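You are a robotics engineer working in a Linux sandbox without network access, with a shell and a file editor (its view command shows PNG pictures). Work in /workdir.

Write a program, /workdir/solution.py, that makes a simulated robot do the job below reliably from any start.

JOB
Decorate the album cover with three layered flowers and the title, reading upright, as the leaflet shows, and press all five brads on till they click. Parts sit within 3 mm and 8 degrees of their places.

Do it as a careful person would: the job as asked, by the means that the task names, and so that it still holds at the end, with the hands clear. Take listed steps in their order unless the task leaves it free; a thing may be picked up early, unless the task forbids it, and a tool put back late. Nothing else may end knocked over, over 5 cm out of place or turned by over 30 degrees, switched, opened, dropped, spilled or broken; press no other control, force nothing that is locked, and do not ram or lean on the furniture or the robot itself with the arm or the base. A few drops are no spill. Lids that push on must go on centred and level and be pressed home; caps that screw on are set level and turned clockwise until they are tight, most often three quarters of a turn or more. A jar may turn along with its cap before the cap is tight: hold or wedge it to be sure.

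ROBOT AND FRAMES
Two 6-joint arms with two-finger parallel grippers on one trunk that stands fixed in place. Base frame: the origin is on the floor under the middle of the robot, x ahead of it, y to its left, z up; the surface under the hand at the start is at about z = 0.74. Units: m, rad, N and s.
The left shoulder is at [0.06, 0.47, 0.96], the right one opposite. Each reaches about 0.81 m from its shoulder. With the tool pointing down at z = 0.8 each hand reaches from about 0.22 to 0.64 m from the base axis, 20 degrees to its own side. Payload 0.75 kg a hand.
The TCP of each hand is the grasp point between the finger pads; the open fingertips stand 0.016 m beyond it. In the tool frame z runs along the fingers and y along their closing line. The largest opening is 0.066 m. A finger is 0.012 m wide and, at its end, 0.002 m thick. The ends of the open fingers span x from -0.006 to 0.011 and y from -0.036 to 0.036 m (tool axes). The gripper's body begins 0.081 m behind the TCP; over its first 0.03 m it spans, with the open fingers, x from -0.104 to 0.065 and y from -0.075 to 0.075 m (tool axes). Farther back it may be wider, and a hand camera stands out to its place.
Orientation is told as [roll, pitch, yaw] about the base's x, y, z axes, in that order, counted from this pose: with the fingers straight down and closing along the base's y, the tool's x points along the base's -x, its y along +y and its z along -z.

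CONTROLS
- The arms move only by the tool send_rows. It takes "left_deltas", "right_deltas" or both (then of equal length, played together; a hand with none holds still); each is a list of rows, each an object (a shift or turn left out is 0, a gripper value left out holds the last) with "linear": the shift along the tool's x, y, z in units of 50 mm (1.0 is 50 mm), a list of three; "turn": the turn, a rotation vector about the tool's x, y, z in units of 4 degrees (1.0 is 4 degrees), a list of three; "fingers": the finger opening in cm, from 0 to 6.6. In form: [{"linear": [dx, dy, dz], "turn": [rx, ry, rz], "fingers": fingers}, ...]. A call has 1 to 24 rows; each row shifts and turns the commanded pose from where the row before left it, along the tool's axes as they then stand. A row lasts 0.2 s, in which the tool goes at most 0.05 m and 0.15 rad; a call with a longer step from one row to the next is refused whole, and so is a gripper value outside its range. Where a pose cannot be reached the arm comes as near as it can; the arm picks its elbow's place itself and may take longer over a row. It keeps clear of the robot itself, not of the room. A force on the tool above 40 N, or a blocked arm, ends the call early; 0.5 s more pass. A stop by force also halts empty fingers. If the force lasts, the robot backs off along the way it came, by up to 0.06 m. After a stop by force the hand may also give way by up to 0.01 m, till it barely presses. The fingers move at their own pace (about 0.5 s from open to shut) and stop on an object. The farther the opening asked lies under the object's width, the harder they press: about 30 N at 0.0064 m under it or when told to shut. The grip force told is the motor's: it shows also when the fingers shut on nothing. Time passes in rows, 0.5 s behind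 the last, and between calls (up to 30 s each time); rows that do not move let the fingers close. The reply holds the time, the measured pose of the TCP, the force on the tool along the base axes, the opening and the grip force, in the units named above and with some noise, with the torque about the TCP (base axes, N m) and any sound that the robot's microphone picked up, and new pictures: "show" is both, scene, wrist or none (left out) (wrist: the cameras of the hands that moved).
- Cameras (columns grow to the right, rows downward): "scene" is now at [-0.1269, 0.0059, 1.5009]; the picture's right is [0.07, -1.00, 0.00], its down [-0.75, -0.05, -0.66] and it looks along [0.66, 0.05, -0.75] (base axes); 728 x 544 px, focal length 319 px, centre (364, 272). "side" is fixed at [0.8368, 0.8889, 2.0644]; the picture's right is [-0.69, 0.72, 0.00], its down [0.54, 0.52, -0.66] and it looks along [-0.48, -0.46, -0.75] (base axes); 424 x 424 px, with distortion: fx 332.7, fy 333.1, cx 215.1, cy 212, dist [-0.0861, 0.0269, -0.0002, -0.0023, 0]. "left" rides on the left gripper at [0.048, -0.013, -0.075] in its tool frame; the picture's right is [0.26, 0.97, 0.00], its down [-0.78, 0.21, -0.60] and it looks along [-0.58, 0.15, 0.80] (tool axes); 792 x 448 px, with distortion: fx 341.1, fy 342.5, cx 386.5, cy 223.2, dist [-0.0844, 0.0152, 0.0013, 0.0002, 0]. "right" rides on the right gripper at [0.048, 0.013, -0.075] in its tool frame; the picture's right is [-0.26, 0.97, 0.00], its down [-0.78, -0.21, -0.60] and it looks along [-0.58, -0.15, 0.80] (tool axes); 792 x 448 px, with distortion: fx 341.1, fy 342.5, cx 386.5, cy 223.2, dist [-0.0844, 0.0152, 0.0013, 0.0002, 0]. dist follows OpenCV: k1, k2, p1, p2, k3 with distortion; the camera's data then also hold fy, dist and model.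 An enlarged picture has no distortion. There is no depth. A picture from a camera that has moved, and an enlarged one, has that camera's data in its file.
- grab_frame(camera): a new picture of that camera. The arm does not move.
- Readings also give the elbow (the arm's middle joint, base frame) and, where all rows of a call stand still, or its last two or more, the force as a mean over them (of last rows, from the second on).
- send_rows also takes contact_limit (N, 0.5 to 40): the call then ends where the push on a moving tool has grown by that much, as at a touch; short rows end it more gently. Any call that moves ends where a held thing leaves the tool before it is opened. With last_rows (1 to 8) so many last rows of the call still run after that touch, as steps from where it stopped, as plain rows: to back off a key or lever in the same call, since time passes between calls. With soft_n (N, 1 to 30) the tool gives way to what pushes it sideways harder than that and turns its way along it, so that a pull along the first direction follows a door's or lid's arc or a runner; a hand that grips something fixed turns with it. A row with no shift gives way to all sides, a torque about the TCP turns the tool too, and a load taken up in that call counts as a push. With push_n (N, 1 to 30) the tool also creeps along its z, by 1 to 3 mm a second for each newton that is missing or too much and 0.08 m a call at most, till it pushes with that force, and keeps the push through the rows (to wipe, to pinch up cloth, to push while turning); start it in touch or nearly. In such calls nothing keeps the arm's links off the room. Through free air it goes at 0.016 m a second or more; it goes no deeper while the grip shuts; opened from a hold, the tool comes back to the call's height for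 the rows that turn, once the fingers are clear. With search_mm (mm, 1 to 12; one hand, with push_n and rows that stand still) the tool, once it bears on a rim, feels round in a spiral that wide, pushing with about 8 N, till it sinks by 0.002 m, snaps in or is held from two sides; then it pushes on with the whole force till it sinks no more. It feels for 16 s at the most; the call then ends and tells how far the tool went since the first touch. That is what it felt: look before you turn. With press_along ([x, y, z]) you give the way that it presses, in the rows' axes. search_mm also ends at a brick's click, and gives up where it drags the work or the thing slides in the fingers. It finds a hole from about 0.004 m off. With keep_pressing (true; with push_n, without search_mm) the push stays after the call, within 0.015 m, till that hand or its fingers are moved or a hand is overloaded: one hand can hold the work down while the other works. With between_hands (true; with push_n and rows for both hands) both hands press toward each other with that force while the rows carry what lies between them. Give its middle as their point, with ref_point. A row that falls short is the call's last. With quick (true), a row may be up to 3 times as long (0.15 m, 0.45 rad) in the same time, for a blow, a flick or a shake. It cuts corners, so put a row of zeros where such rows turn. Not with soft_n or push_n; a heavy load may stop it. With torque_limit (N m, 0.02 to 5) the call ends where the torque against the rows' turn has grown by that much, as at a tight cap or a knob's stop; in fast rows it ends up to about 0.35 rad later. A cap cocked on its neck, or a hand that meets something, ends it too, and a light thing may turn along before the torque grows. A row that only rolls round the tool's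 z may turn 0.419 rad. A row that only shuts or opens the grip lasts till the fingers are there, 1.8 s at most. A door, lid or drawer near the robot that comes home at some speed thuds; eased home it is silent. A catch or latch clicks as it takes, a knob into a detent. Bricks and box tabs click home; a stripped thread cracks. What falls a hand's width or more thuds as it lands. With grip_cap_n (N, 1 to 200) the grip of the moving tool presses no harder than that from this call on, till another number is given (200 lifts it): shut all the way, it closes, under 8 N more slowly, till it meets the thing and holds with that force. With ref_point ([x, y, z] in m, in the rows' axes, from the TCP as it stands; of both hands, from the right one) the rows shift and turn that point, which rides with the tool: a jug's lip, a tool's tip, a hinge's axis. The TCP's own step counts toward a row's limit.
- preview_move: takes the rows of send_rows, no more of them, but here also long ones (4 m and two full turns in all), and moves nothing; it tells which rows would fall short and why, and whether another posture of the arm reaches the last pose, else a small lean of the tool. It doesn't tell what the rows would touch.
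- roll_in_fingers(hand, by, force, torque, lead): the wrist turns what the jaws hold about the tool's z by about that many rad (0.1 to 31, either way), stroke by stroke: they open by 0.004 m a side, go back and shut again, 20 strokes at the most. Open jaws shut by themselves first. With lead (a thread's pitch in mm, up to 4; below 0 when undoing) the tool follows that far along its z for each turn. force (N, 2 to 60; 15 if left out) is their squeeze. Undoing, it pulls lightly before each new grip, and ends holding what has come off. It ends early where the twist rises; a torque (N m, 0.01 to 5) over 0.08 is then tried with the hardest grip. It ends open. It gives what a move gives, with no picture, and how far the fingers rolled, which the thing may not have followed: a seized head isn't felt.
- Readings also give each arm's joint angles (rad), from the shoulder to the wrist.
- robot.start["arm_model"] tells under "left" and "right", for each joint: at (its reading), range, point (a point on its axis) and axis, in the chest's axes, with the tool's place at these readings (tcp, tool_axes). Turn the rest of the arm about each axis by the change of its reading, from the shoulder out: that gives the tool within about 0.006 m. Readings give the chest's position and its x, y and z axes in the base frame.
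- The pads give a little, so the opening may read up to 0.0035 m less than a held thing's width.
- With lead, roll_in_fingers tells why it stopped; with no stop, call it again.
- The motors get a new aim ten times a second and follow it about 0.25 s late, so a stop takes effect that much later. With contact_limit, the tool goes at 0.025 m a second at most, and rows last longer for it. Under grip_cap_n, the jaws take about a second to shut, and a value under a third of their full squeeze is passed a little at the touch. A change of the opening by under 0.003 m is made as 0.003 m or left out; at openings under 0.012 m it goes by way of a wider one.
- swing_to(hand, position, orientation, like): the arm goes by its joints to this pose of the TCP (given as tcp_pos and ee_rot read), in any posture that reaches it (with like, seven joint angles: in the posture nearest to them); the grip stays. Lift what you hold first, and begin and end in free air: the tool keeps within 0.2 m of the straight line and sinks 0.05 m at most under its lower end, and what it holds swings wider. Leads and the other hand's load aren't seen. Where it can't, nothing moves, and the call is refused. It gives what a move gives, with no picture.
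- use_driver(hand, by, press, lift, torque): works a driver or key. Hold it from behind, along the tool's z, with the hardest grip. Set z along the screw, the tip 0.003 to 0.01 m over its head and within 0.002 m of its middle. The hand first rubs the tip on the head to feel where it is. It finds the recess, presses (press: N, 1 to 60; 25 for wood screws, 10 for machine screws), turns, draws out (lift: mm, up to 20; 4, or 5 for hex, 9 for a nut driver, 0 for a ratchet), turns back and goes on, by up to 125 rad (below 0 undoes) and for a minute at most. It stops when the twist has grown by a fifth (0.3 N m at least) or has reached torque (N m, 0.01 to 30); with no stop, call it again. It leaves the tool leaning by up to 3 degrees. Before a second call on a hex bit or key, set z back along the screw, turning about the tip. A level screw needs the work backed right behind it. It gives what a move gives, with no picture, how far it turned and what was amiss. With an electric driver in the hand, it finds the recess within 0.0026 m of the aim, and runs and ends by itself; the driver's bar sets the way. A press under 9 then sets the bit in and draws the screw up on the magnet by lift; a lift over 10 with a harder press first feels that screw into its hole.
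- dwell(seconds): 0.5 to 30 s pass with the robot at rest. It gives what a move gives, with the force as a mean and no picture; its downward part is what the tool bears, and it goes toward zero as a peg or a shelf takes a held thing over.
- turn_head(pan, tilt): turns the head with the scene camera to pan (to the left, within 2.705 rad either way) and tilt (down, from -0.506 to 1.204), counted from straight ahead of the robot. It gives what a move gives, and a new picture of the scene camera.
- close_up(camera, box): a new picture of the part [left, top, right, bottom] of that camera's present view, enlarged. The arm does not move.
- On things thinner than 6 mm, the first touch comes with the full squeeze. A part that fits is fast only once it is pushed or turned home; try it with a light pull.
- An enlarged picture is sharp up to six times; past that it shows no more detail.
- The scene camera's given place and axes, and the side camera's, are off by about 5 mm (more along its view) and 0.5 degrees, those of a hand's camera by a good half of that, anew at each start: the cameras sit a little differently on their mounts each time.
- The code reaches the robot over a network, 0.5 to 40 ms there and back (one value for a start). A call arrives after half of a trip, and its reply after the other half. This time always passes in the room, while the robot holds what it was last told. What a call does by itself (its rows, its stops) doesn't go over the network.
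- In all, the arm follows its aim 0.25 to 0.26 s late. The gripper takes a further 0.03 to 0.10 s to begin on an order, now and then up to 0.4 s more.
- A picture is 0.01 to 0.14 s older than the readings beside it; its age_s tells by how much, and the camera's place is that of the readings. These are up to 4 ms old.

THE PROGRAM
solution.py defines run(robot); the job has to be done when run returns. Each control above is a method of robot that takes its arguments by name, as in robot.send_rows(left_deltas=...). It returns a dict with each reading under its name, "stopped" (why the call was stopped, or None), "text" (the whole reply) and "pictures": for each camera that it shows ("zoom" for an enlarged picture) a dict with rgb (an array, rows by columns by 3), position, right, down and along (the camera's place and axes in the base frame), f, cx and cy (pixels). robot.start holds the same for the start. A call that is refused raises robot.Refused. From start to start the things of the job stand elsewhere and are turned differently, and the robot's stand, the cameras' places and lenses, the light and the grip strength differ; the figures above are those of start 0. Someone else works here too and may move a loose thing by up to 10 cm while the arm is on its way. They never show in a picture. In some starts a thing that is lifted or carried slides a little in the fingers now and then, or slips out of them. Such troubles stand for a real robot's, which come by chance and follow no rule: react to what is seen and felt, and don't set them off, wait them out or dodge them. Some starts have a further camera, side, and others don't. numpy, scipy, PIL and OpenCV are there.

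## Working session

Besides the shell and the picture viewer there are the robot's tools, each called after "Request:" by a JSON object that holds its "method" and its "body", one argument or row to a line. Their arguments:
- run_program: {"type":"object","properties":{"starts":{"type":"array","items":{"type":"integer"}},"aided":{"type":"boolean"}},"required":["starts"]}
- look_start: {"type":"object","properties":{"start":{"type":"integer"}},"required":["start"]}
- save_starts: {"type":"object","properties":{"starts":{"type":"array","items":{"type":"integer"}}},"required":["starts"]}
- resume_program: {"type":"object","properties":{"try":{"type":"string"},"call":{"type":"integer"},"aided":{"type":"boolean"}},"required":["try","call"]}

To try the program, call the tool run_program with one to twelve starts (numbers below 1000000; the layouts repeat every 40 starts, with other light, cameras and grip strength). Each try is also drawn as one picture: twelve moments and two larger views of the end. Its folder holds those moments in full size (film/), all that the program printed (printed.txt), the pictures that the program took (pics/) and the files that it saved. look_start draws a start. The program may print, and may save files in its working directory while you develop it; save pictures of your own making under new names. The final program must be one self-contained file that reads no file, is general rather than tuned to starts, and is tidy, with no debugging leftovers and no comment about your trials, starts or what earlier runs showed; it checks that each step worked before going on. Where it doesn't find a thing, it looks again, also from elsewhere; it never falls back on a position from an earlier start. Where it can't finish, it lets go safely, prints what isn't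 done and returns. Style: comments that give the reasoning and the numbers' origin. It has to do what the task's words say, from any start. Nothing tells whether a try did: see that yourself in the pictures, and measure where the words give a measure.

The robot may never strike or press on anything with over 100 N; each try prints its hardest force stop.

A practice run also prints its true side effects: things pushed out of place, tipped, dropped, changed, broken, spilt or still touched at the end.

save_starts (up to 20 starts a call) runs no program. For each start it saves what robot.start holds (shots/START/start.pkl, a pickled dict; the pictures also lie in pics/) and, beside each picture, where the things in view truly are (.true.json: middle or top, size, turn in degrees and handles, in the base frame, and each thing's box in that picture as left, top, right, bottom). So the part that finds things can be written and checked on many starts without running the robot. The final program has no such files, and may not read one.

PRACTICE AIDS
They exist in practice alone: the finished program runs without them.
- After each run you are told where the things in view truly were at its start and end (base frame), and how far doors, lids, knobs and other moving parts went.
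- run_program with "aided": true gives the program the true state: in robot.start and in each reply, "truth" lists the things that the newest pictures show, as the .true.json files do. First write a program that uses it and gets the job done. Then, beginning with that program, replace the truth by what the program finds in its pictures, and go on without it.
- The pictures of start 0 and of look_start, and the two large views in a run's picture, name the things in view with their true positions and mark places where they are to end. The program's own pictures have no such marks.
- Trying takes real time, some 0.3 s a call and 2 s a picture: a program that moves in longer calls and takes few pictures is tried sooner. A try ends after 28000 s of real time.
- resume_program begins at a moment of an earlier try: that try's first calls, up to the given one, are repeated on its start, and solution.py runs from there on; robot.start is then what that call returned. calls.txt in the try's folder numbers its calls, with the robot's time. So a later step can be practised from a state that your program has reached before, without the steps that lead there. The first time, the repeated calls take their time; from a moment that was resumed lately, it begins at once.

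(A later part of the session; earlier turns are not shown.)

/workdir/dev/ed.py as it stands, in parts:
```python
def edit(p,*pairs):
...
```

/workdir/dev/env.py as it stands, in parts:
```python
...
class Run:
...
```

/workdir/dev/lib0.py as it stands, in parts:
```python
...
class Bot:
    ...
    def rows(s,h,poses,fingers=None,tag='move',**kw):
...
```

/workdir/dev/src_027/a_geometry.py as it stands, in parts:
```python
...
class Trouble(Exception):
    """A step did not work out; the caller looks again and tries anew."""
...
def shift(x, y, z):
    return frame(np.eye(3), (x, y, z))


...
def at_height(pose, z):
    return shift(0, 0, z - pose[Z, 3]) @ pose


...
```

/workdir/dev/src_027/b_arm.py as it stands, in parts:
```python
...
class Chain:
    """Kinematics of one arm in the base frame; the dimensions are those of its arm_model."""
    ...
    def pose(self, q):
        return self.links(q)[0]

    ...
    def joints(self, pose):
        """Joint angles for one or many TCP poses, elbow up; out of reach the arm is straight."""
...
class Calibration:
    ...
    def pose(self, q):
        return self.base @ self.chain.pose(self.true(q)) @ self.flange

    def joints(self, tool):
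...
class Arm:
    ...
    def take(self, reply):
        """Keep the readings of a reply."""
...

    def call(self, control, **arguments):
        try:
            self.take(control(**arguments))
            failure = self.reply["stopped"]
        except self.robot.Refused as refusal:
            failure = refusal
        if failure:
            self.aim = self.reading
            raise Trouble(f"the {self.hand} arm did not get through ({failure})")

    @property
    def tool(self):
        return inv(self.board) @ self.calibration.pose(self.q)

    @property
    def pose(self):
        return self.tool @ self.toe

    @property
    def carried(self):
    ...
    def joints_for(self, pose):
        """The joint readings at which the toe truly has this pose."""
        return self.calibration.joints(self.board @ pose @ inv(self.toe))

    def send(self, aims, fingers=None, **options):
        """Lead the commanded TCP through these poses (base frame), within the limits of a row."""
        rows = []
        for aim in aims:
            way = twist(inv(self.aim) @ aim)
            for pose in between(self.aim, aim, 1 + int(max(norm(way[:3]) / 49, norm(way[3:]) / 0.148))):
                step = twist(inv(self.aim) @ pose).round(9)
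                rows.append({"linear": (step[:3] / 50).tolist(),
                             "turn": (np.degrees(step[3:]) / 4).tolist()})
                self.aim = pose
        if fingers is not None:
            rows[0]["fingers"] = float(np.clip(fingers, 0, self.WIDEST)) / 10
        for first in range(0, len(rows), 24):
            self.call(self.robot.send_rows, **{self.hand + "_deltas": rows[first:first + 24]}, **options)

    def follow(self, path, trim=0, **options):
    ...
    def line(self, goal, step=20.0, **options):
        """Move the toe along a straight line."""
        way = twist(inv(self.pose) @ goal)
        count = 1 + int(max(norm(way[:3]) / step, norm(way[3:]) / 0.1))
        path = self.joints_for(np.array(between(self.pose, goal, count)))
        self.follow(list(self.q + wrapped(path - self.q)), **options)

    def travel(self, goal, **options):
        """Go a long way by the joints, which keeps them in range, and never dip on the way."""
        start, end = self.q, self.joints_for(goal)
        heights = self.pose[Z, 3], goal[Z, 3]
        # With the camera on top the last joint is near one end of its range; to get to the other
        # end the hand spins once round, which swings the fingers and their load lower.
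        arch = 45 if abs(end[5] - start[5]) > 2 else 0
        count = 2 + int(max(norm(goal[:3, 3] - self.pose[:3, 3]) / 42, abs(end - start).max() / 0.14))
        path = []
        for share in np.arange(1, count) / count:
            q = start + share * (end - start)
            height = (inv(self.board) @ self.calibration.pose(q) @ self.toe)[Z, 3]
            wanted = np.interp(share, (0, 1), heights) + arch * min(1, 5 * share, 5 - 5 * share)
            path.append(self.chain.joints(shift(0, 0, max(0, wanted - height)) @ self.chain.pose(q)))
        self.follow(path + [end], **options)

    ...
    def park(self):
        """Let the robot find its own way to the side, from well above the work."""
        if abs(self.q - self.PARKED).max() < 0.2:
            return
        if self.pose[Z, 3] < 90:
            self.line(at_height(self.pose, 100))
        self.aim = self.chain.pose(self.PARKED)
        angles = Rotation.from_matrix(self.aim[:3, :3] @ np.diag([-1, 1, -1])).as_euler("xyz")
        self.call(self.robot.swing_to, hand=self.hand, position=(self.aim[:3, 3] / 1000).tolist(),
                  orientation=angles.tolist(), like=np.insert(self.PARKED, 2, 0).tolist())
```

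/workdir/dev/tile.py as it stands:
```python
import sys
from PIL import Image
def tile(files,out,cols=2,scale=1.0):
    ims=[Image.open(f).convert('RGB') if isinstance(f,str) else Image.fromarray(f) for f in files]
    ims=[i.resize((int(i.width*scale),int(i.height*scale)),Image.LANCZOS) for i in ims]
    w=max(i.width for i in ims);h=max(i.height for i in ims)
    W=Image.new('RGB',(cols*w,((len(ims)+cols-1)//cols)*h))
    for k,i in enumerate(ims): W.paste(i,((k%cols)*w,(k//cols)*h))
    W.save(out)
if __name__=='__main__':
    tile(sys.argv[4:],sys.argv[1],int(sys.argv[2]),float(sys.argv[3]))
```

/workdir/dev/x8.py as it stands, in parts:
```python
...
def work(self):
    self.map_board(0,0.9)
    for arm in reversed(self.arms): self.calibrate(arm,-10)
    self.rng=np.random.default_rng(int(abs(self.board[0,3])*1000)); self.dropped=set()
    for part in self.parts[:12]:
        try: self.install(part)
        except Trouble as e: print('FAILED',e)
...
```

```bash
cd /workdir/dev; python - <<'E'
from ed import edit
edit('b_arm.py',
(('    def call(self, control','    @property\n    def tool'),'''    def call(self, control, **arguments):
        """Gives why the call was stopped or refused, or None."""
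        try:
            self.take(control(**arguments))
            return self.reply["stopped"]
        except self.robot.Refused as refusal:
            return refusal

    def swing(self, q):
        """Let the robot find its own way to these joint angles."""
        self.aim = self.chain.pose(q)
        angles = Rotation.from_matrix(self.aim[:3, :3] @ np.diag([-1, 1, -1])).as_euler("xyz")
        failure = self.call(self.robot.swing_to, hand=self.hand, position=(self.aim[:3, 3] / 1000).tolist(),
                            orientation=angles.tolist(), like=np.insert(q, 2, 0).tolist())
        if failure:
            self.aim = self.reading
            raise Trouble(f"the {self.hand} arm did not get through ({failure})")

'''),
('''            self.call(self.robot.send_rows, **{self.hand + "_deltas": rows[first:first + 24]}, **options)
''','''            failure = self.call(self.robot.send_rows, **{self.hand + "_deltas": rows[first:first + 24]}, **options)
            if failure:
                # Rows count from the commanded pose, which is unknown after a stop; a swing sets it anew.
                self.swing(self.chain.joints(shift(0, 0, 20) @ self.reading))
                raise Trouble(f"the {self.hand} arm did not get through ({failure})")
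'''),
(('''        """Let the robot find its own way to the side''',None),'''        """Go to the side, from well above the work."""
        if abs(self.q - self.PARKED).max() > 0.2:
            if self.pose[Z, 3] < 90:
                self.line(at_height(self.pose, 100))
            self.swing(self.PARKED)
'''))
E
./tlf 028_start292 755 944 | grep -E "sunk|held" | cut -c1-200 | sed 's/quality/q/; s/width.*off/off/; s/pic [0-9]* //' | head -32; python - <<'E'
from env import *
r=Run('028_start292')
for d in r['follow']:
    if 759<=d['call']<=770: print(d['call'],d['who'][-1],d['goal'],((d['goal']-d['q0'])*1000).round(),((d['q']-d['goal'])*1000).round(),d['pose'][:3,3])
E
```

```text
758 held pose[-12.1 -45.2 49.3 -0.5] q 0.88 change [-0. 0. 0.3 -0.2] off[-2.1 -0.1 44.3] TRUE[-13. -46. 49.] 180.0 t1
760 held pose[-13.7 -46.8 21.8 -0.3] q 0.89 change [ 0.1 0. -0.1 -0.1] off[-3.8 -1.7 16.8] TRUE[-14. -47. 21.] 180.0 t0
811 held pose[-14.6 -46.2 49.4 0.1] q 0.92 change [ 0. 0.1 0.4 -0. ] off[-4.6 -1.1 44.4] TRUE[-15. -47. 49.] 0.0 t1
813 held pose[-10.8 -44.3 24.4 -0.3] q 0.93 change [-0. 0. -0. 0.] off[-0.8 0.8 19.4] TRUE[-11. -45. 24.] 0.0 t1
820 sunk above[ -8.6 -44.2 18. -0.3] pose[-12. -45.7 12.9 -0.7] tip 14.00 off[-2. -0.6 7.9]
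821 held pose[-12.1 -46.4 13.6 -2.5] q 0.73 change [ 0.1 -0.6 1. -1.7] off[-2.2 -1.3 8.6] TRUE[-13. -46. 12.] -2.0 t3
823 held pose[-13. -48.3 20.2 -2.5] q 0.48 change [-0.4 -2.4 -0.3 0.1] off[-3.1 -3.2 15.2] TRUE[-13. -45. 19.] -3.0 t9
834 sunk above[ -9.6 -44.4 17.3 -0. ] pose[-12.3 -45.4 14.3 -0.4] tip 14.00 off[-2.4 -0.3 9.3]
835 held pose[-11.7 -43.5 19.7 0.3] q 0.76 change [0.9 1.8 5.6 0.7] off[-1.7 1.6 14.7] TRUE[-13. -42. 14.] 0.0 t1
837 held pose[-11.8 -42. 24.3 0.3] q 0.77 change [-0.3 0.9 -2.9 0.1] off[-1.9 3.1 19.3] TRUE[-13. -42. 22.] 0.0 t1
846 sunk above[ -8.7 -44.7 17.8 -0.1] pose[-10.7 -46.3 12.2 -0.4] tip 14.00 off[-0.7 -1.3 7.2]
847 held pose[-10. -47.4 10.6 0.3] q 0.57 change [ 0.6 -1.3 -1.2 0.8] off[-0.1 -2.3 5.6] TRUE[-11. -46. 10.] 0.0 t5
849 held pose[-10.1 -47.1 17.1 -0.1] q 0.57 change [-0. -0. 0.9 -0.3] off[-0.2 -2.1 12.1] TRUE[-12. -45. 15.] -1.0 t7
862 sunk above[ -8.6 -44.6 17.7 -0.3] pose[-11.2 -46.5 11.7 -1.1] tip 14.00 off[-1.2 -1.4 6.7]
863 held pose[-11.4 -47.2 12.2 -1.7] q 0.60 change [-0.1 -0.1 0.9 -0.4] off[-1.4 -2.1 7.2] TRUE[-13. -45. 10.] -2.0 t6
865 held pose[-11.6 -47. 18.1 -1.8] q 0.55 change [-0. -0.2 0.3 -0.2] off[-1.7 -2. 13.1] TRUE[-13. -45. 16.] -2.0 t7
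876 sunk above[ -9.3 -44.3 17.8 -0.3] pose[-10.7 -44.2 15.1 -0.5] tip 14.00 off[-0.8 0.9 10.1]
877 held pose[-11.9 -42.3 14.5 -0.4] q 0.93 change [-0.7 1.9 -0.3 0.2] off[-2. 2.7 9.5] TRUE[-12. -42. 14.] 0.0 t0
906 held pose[-13.2 -47.9 45.6 -0.3] q 0.95 change [-0.1 -0.5 -1. -0. ] off[-3.2 -2.8 40.6] TRUE[-13. -47. 45.] 0.0 t0
908 held pose[-12.9 -45.3 22.8 -0.3] q 0.96 change [-0. -0. 0. -0.] off[-2.9 -0.2 17.8] TRUE[-13. -45. 23.] 0.0 t0
915 sunk above[ -9.3 -44.3 16.7 -0.3] pose[-13. -45.9 12.2 -0.8] tip 14.00 off[-3. -0.8 7.2]
916 held pose[-12.8 -46.3 13. -3.4] q 0.74 change [ 0.2 -0.3 1.1 -2.5] off[-2.8 -1.3 8. ] TRUE[-13. -45. 12.] -3.0 t3
918 held pose[-12.7 -45.8 19.2 -4.2] q 0.55 change [-0.1 -0.6 -0.1 -0.4] off[-2.7 -0.7 14.2] TRUE[-13. -44. 18.] -4.0 t5
927 sunk above[ -8.8 -44.5 18.5 -0.1] pose[-10.8 -46.8 12.5 -0.8] tip 14.00 off[-0.9 -1.7 7.5]
928 held pose[-10.3 -46.2 15.9 0.1] q 0.68 change [0.4 0.5 3.9 0.9] off[-0.4 -1.1 10.9] TRUE[-11. -45. 12.] 0.0 t2
930 held pose[-12. -44.4 20.6 0.7] q 0.62 change [-1. 1. -2.7 0.6] off[-2. 0.7 15.6] TRUE[-12. -44. 19.] 1.0 t5
938 sunk above[ -8.9 -44.1 18.3 -0.1] pose[-11.4 -45.7 11.7 -0.6] tip 14.00 off[-1.4 -0.6 6.7]
939 held pose[-11.4 -45.4 10.6 -0.1] q 0.59 change [ 0. 0.2 -0.6 0.5] off[-1.4 -0.4 5.6] TRUE[-12. -45. 10.] 0.0 t5
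759 line [ 0.8   1.01  0.83 -0.18  1.51 -0.66] [ -1.  40.  14.  -4. -58.   0.] [  1. -13.  25.   5.  -6.   3.] [-13.46 -44.23  22.  ]
761 settle [ 0.8   1.03  0.82 -0.18  1.51 -0.66] [ -1.  25. -37.  -5.   5.  -5.] [  1. -19.  33.   5. -11.   2.] [-12.94 -43.21  18.89]
762 settle [ 0.8   1.03  0.82 -0.18  1.51 -0.66] [ -1.  19. -33.  -5.  11.  -2.] [  1. -12.  23.   0. -13.  -0.] [-10.84 -42.29  17.59]
763 settle [ 0.8   1.03  0.82 -0.18  1.51 -0.66] [ -1.  12. -23.  -0.  13.   0.] [-1. -7. 14.  2. -5. -1.] [-10.5  -42.72  17.59]
764 settle [ 0.8   1.02  0.83 -0.18  1.5  -0.66] [ 0.  0.  0. -1. -8.  1.] [-0.  2. -1. -0.  5. -1.] [ -9.96 -42.5   16.6 ]
765 settle [ 0.8   1.02  0.83 -0.18  1.5  -0.66] [ 0.  0.  0.  0. -5.  1.] [ -0.  -2.  15.   3. -11.   5.] [-11.06 -42.63  13.3 ]
766 settle [ 0.8   1.02  0.83 -0.18  1.5  -0.66] [  1.   0. -15.  -4.  10.  -4.] [-0.  0. 11.  1.  2. -1.] [-11.73 -44.07  14.79]
767 settle [ 0.8   1.02  0.83 -0.18  1.5  -0.66] [  0.   0. -11.  -1.  -2.   1.] [-1. -2. 10.  1. -1. -1.] [-10.67 -43.42  15.79]
768 settle [ 0.8   1.02  0.84 -0.18  1.5  -0.66] [ 1.  0. -7. -1. -2.  1.] [ 0.  1.  6.  1. -0.  0.] [-10.75 -42.58  15.59]
769 settle [ 0.8   1.02  0.84 -0.18  1.5  -0.66] [-0.  0. -7. -1.  1. -0.] [ 0.  0.  7.  1. -0.  0.] [-10.75 -42.48  15.69]
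770 settle [ 0.8   1.02  0.84 -0.18  1.5  -0.66] [-0.  0. -7. -1.  1. -0.] [ 0. -1.  8.  1. -1.  0.] [-10.85 -42.59  15.89]
```

```bash
cd /workdir/dev; python - <<'E'
from env import *
for n in ('028_start292','028_start294','027_start272','027_start277','026_start270'):
    r=Run(n); hand='right'; ch=Chain(hand)
    F=[d for d in r['follow'] if d['hand']==hand and d['who'][-1] in('travel','line','settle') ]
    print(n,[d['call'] for d in r['call'] if d['name']=='swing_to' and d['kw']['hand']==hand])
    for a in range(0,1300,130):
        G=[d for d in F if a<d['call']<=a+130]
        if len(G)>10: print('  ',a,len(G),np.median([(ch.pose(d['q'])-ch.pose(d['goal']))[:3,3] for d in G],0).round(1),np.mean([np.clip(d['q']-d['goal'],-.03,.03)*1000 for d in G],0).round(1))
E
```

```text
028_start292 [2, 24, 138, 178, 228, 309]
   0 50 [0.5 0.1 0.1] [-0.3 -1.4  0.  -0.6  0.2  0.3]
   130 32 [-0.   0.2 -0.4] [ 0.7  0.8 -1.1 -0.8  1.   0.7]
   260 29 [-0.2 -0.2 -0.2] [ 0.4 -0.   0.6  0.3  0.3  0.8]
   390 73 [-0.6 -0.3 -0.1] [-0.4 -2.7  3.3  1.8 -0.5 -1.4]
   520 78 [-1.5 -1.  -0.2] [-0.6 -4.   7.5  1.1 -0.1 -1.3]
   650 85 [-1.6 -0.9 -0. ] [ 0.3 -4.4  9.1  2.4 -1.9 -1.3]
   780 76 [-1.4 -0.7 -0.1] [ 0.2 -4.2  7.5  2.6 -1.3 -1.3]
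   910 78 [-2.2 -0.4 -0.2] [ 1.4 -5.   9.7  4.6 -3.5 -1.5]
   1040 100 [-2.6 -1.1 -1.6] [ 0.8 -4.4 12.4  2.7 -3.  -1.1]
   1170 24 [-2.7 -1.3 -3. ] [ 0.4 -5.5 15.8  2.8 -5.4  1.3]
028_start294 [2, 23, 95, 171, 233, 287, 592, 715, 776]
   0 51 [ 0.4 -0.4 -0.4] [-1.3 -0.4  0.3  0.3 -1.2 -2.7]
   130 46 [-0.1 -0.  -0.4] [ 0.5  0.3  0.7 -0.8 -0.1  1.3]
   260 61 [ 0.2 -0.  -0.5] [-0.3  1.2 -0.5 -0.  -0.6  0.3]
   390 63 [-0.1  0.4 -1.8] [ 1.2  2.2  1.   1.  -3.9  0.9]
   520 68 [ 0.1  0.6 -0.6] [ 0.6  3.7 -4.1  1.4  0.8  1.9]
   650 51 [-0.1 -0.2 -0.1] [-0.1  0.6 -1.1  0.7  1.1  0.8]
027_start272 [2, 23, 65, 106, 157, 509]
   0 30 [-0.1  0.  -0.3] [ 0.3  0.4  0.1 -0.2  0.  -0.4]
   130 60 [-0.4 -0.2 -0.1] [ 0.4 -0.2  0.6  0.7 -0.   0.4]
   260 66 [-0.6 -0.3 -0.3] [ 0.2 -0.1  0.9 -1.3  0.9 -0.5]
   390 57 [-0.  -0.3 -0.3] [ 0.4  0.2  0.1 -2.3 -0.4 -1.3]
027_start277 [2, 23, 81, 129, 179, 575]
   0 35 [-0.2 -0.2 -0.1] [-0.1 -0.5  2.1 -0.8 -1.9 -0.5]
   130 46 [ 0.2 -0.3 -0.1] [-0.3  1.  -2.4 -2.5  2.6  0.8]
   260 72 [0.8 0.4 0.8] [-0.5  0.9 -4.3  0.8  2.6 -0.7]
   390 71 [0.5 0.2 0.5] [-1.1  0.1 -3.   1.9  2.2 -2.1]
   520 26 [0.1 0.8 1.1] [-0.8 -1.6 -1.5  6.9  1.  -5.4]
026_start270 [2, 24, 85, 129, 183, 553]
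   0 32 [-0.4 -0.1 -0.6] [-0.1  0.6 -0.1  2.8  1.6 -2. ]
   130 43 [-0.1  0.  -0.5] [ 0.4  1.6 -0.3 -0.5  0.4  1.9]
   260 67 [ 0.2 -0.3 -0.2] [-0.5  0.7 -0.4 -0.9  0.  -0.4]
   390 68 [ 0.2 -0.5 -0.2] [-0.9  0.7 -1.1 -1.8  2.1  0.3]
   520 17 [-0.5 -0.2 -0.8] [-0.   0.5  0.9 -1.3 -0.2  1.6]
```

```bash
cd /workdir; grep -n "def call" -A22 src/b_arm.py; grep -n "def send" -A20 src/b_arm.py; tail -8 src/b_arm.py; cd dev; python - <<'E'
from env import *
r=Run('028_start292')
for d in [d for d in r['call'] if d['name']=='swing_to'][:3]: print(d['call'],d['reply']['time_s'],[k for k in d['reply'] if k not in r['call'][10]['reply']],d['reply']['text'][-160:])
E
```

```text
144:    def call(self, control, **arguments):
145-        """Gives why the call was stopped or refused, or None."""
146-        try:
147-            self.take(control(**arguments))
148-            return self.reply["stopped"]
149-        except self.robot.Refused as refusal:
150-            return refusal
151-
152-    def swing(self, q):
153-        """Let the robot find its own way to these joint angles."""
154-        self.aim = self.chain.pose(q)
155-        angles = Rotation.from_matrix(self.aim[:3, :3] @ np.diag([-1, 1, -1])).as_euler("xyz")
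156-        failure = self.call(self.robot.swing_to, hand=self.hand, position=(self.aim[:3, 3] / 1000).tolist(),
157-                            orientation=angles.tolist(), like=np.insert(q, 2, 0).tolist())
158-        if failure:
159-            self.aim = self.reading
160-            raise Trouble(f"the {self.hand} arm did not get through ({failure})")
161-
162-    @property
163-    def tool(self):
164-        return inv(self.board) @ self.calibration.pose(self.q)
165-
166-    @property
182:    def send(self, aims, fingers=None, **options):
183-        """Lead the commanded TCP through these poses (base frame), within the limits of a row."""
184-        rows = []
185-        for aim in aims:
186-            way = twist(inv(self.aim) @ aim)
187-            for pose in between(self.aim, aim, 1 + int(max(norm(way[:3]) / 49, norm(way[3:]) / 0.148))):
188-                step = twist(inv(self.aim) @ pose).round(9)
189-                rows.append({"linear": (step[:3] / 50).tolist(),
190-                             "turn": (np.degrees(step[3:]) / 4).tolist()})
191-                self.aim = pose
192-        if fingers is not None:
193-            rows[0]["fingers"] = float(np.clip(fingers, 0, self.WIDEST)) / 10
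194-        for first in range(0, len(rows), 24):
195-            failure = self.call(self.robot.send_rows, **{self.hand + "_deltas": rows[first:first + 24]}, **options)
196-            if failure:
197-                # Rows count from the commanded pose, which is unknown after a stop; a swing sets it anew.
198-                self.swing(self.chain.joints(shift(0, 0, 20) @ self.reading))
199-                raise Trouble(f"the {self.hand} arm did not get through ({failure})")
200-
201-    def follow(self, path, trim=0, **options):
202-        """Go through these joint angles, aiming ahead of each joint by as much as it lags."""
        return np.c_[np.cross(axes, apply(self.pose, point) - apply(base, points)), axes].T

    def park(self):
        """Go to the side, from well above the work."""
        if abs(self.q - self.PARKED).max() > 0.2:
            if self.pose[Z, 3] < 90:
                self.line(at_height(self.pose, 100))
            self.swing(self.PARKED)
1 3.3 [] ow: [0.1321, -0.4319, 1.255]
chest position: [0.0, -0.0001, 0.96]
chest axes: [[1.0, 0.0, 0.0], [0.0, 1.0, 0.0], [0.0, 0.0, 1.0]]
head pan, tilt: [0.056, 1.077]
2 6.3 [] bow: [0.0219, -0.474, 1.263]
chest position: [0.0, -0.0001, 0.96]
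chest axes: [[1.0, 0.0, 0.0], [0.0, 1.0, 0.0], [0.0, 0.0, 1.0]]
head pan, tilt: [0.056, 1.077]
24 67.9 [] bow: [0.0211, -0.4739, 1.2631]
chest position: [0.0, -0.0001, 0.96]
chest axes: [[1.0, 0.0, 0.0], [0.0, 1.0, 0.0], [0.0, 0.0, 1.0]]
head pan, tilt: [0.0, 0.901]
```

```bash
cd /workdir/dev; python - <<'E'
from ed import edit
edit('b_arm.py',
(('    def call(self, control','    @property\n    def tool'),'''    def call(self, control, **arguments):
        """Gives why the call was stopped or refused, or None."""
        try:
            self.take(control(**arguments))
        except self.robot.Refused as refusal:
            return refusal
        if self.reply["stopped"]:
            self.aim, self.rows = self.reading, np.inf
        return self.reply["stopped"]

    def swing(self, aim):
        """Let the robot find its own way to a pose of the TCP (base frame). Unlike rows, which
        count from the commanded pose, this sets that pose anew."""
        angles = Rotation.from_matrix(aim[:3, :3] @ np.diag([-1, 1, -1])).as_euler("xyz")
        failure = self.call(self.robot.swing_to, hand=self.hand, position=(aim[:3, 3] / 1000).tolist(),
                            orientation=angles.tolist(), like=np.insert(self.chain.joints(aim), 2, 0).tolist())
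        if not failure:
            self.aim, self.rows = aim, 0
        return failure

'''),
('''                # Rows count from the commanded pose, which is unknown after a stop; a swing sets it anew.
                self.swing(self.chain.joints(shift(0, 0, 20) @ self.reading))
''','''                self.swing(shift(0, 0, 20) @ self.reading)      # a stop leaves the commanded pose unknown
'''),
('''        for first in range(0, len(rows), 24):
''','''        self.rows += len(rows)
        for first in range(0, len(rows), 24):
'''),
('''        self.aim = self.reading
        camera =''','''        self.aim = self.reading                     # the commanded pose of the TCP
        self.rows = 0                               # how many have been added to it since it was set
        camera ='''),
('''        start, end = self.q, self.joints_for(goal)
''','''        if self.rows > 200:             # their small errors add up, to a millimetre in 2000 rows
            self.swing(self.aim)
        start, end = self.q, self.joints_for(goal)
'''),
('''            self.swing(self.PARKED)
''','''            if self.swing(self.chain.pose(self.PARKED)):
                raise Trouble(f"the {self.hand} arm finds no way to the side")
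'''))
E
grep -h "^trial" ../runs/*/printed.txt | cut -c1-130 | head -24; grep -n "def slide\|def sweep" -A26 src_024/f_job.py | head -60; ls
```

```text
trial (40, 36, 0, 4, 5, -1) start [-1.3  1.8  5.6] toe 7.8 dz -2.2 brad 0.0 0 [-8.6, -3.9, 4.3]
trial (20, 36, 0, 4, 5, -1) start [-1.3  2.8  5.7] toe 8.3 dz -2.7 brad 0.0 0 [-5.5, -4.3, 1.1]
trial (40, 36, 0, 9, 5, -1) start [-1.7  2.   5.7] toe 0.2 dz -0.3 brad 0.0 0 [-10.0, -1.9, 11.9]
trial (40, 36, 0, 4, 20, -1) start [0.  2.6 5.1] toe 7.6 dz -2.9 brad 0.0 0 [-3.5, -1.5, 1.5]
trial (40, 36, 12, 4, 5, -1) start [1.5 0.5 7.4] toe 12.5 dz -3.5 brad 0.0 0 [-0.5, -0.5, 1.7]
trial (40, 36, 0, 4, 5, 1) start [ 0.9 -1.6  4.5] toe 0.1 dz -0.2 brad 0.0 0 [-7.4, -8.7, 5.8]
trial (40, 36, 7, 4, 5, -1) start [ 1.4 -0.1  5.7] toe 8.6 dz -2.8 brad 0.0 0 [-8.6, -3.8, 3.6]
trial (40, 36, 0, 2, 5, 1) start [ 1.8 -2.5  3.9] toe 2.4 dz -0.4 brad 0.0 0 [4.1, -0.5, 3.7]
trial (40, 31, 0, 4, 5, -1) start [-0.7  3.3  5.1] toe 10.8 dz -4.1 brad 0.0 0 [-6.2, -4.0, 0.9]
trial (30, 36, 12, 4, 5, 1) start [2.4 1.6 5.1] toe 0.1 dz -0.3 brad 0.0 0 [3.1, -1.8, 2.5]
trial (55, 36, 0, 4, 5, -1) start [-1.6  2.   4.8] toe 10.1 dz -2.2 brad 0.0 0 [1.4, 0.2, 1.3]
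trial (40, 36, 0, 4, 5, -1) start [-0.5  3.1  6.1] toe 5.0 dz -0.0 brad 0.5 0 [-4.5, -0.6, 5.9]
trial (20, 36, 0, 4, 5, -1) start [-0.1  4.   6.2] toe 6.0 dz 0.2 brad 1.9 0 [-0.9, -0.9, 3.1]
trial (40, 36, 0, 9, 5, -1) start [-0.8  2.9  6. ] toe 1.2 dz -0.1 brad 0.0 0 [-6.9, -0.5, 11.2]
trial (40, 36, 0, 4, 20, -1) start [0.  3.2 6. ] toe 7.1 dz 0.4 brad 0.8 0 [-5.4, -1.2, 7.0]
trial (40, 36, 12, 4, 5, -1) start [ 0.7 -0.3  4.4] toe 9.0 dz 1.5 brad 5.1 0 [2.1, 4.0, 7.3]
trial (40, 36, 0, 4, 5, 1) start [ 2.8 -0.7  5.9] toe 12.2 dz -2.8 brad 0.9 0 [0.4, -0.1, 2.3]
trial (40, 36, 7, 4, 5, -1) start [2.8 0.8 6.1] toe 5.6 dz 0.1 brad 0.4 0 [-4.1, -0.4, 4.7]
trial (40, 36, 0, 2, 5, 1) start [ 3.5 -1.2  5.9] toe 12.1 dz -0.8 brad 1.6 0 [-2.7, -2.0, 1.6]
trial (40, 31, 0, 4, 5, -1) start [-0.4  2.1  6. ] toe 7.0 dz 0.3 brad 1.3 0 [-8.8, -3.1, 4.8]
trial (30, 36, 12, 4, 5, 1) start [ 1.8 -0.1  4.5] toe 1.1 dz -3.4 brad 0.5 0 [-4.0, -7.2, 3.4]
trial (55, 36, 0, 4, 5, -1) start [1.4 3.  6.3] toe 4.4 dz -0.1 brad 0.2 0 [-6.5, -1.3, 6.1]
trial (40, 36, 0, 4, 5, -1) start [-1.3  1.8  6.4] toe 7.0 dz 0.1 brad 4.6 0 [0.0, 1.0, 3.0]
trial (20, 36, 0, 4, 5, -1) start [-0.7  2.6  6.5] toe 6.4 dz -0.2 brad 4.7 0 [4.0, 4.4, 5.6]
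an1.py
an10.py
an11.py
an12.py
an13.py
an2.py
an3.py
an4.py
an5.py
an6.py
an7.py
an8.py
an9.py
bh.py
build.py
chk.py
cv.py
dr.py
ed.py
env.py
heads.pkl
iv.py
iv2.py
lag.npy
lib0.py
map0.pkl
moves.pkl
ortho.py
p2.py
plot.py
pr.py
rec.py
show.py
sk.py
sl.py
src_017
src_020
src_022
src_024
src_025
src_027
summ.py
summ2.py
t1.py
t10.py
t11.py
t12.py
t13.py
t14.py
t2.py
t3.py
t30.py
t31.py
t32.py
t33.py
t34.py
t35.py
t36.py
t37.py
t38.py
t4.py
t5.py
t6.py
t7.py
t8.py
t9.py
tile.py
tl.py
tlf
tr.py
vis0.py
x1.py
x2.py
x3.py
x4.py
x5.py
x6.py
x7.py
x8.py
yw.py
yz.py
```

```bash
cd /workdir; ls; ls dev; wc -l src/* dev/src/* 2>/dev/null; cat dev/build.py
```

```text
dev
pics
runs
shots
solution.py
src
start0
view
an1.py
an10.py
an11.py
an12.py
an13.py
an2.py
an3.py
an4.py
an5.py
an6.py
an7.py
an8.py
an9.py
bh.py
build.py
chk.py
cv.py
dr.py
ed.py
env.py
heads.pkl
iv.py
iv2.py
lag.npy
lib0.py
map0.pkl
moves.pkl
ortho.py
p2.py
plot.py
pr.py
rec.py
show.py
sk.py
sl.py
src_017
src_020
src_022
src_024
src_025
src_027
summ.py
summ2.py
t1.py
t10.py
t11.py
t12.py
t13.py
t14.py
t2.py
t3.py
t30.py
t31.py
t32.py
t33.py
t34.py
t35.py
t36.py
t37.py
t38.py
t4.py
t5.py
t6.py
t7.py
t8.py
t9.py
tile.py
tl.py
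tlf
tr.py
vis0.py
x1.py
x2.py
x3.py
x4.py
x5.py
x6.py
x7.py
x8.py
yw.py
yz.py
  111 src/a_geometry.py
  313 src/b_arm.py
  192 src/c_view.py
  431 src/d_parts.py
  216 src/e_plan.py
  514 src/f_job.py
 1777 total
import glob,sys,re
src=''.join(open(f).read() for f in sorted(glob.glob('/workdir/src/*.py')))
if __name__=='__main__':
    if len(sys.argv)==1: src=''.join(l for l in src.splitlines(True) if not re.match(r'\s*NOTE\(',l) and not l.rstrip().endswith('# dev'))
    out=src+''.join('\n\n'+open('/workdir/dev/'+f).read() for f in sys.argv[1:]); compile(out,'s','exec')
    open('/workdir/solution.py','w').write(out)
```

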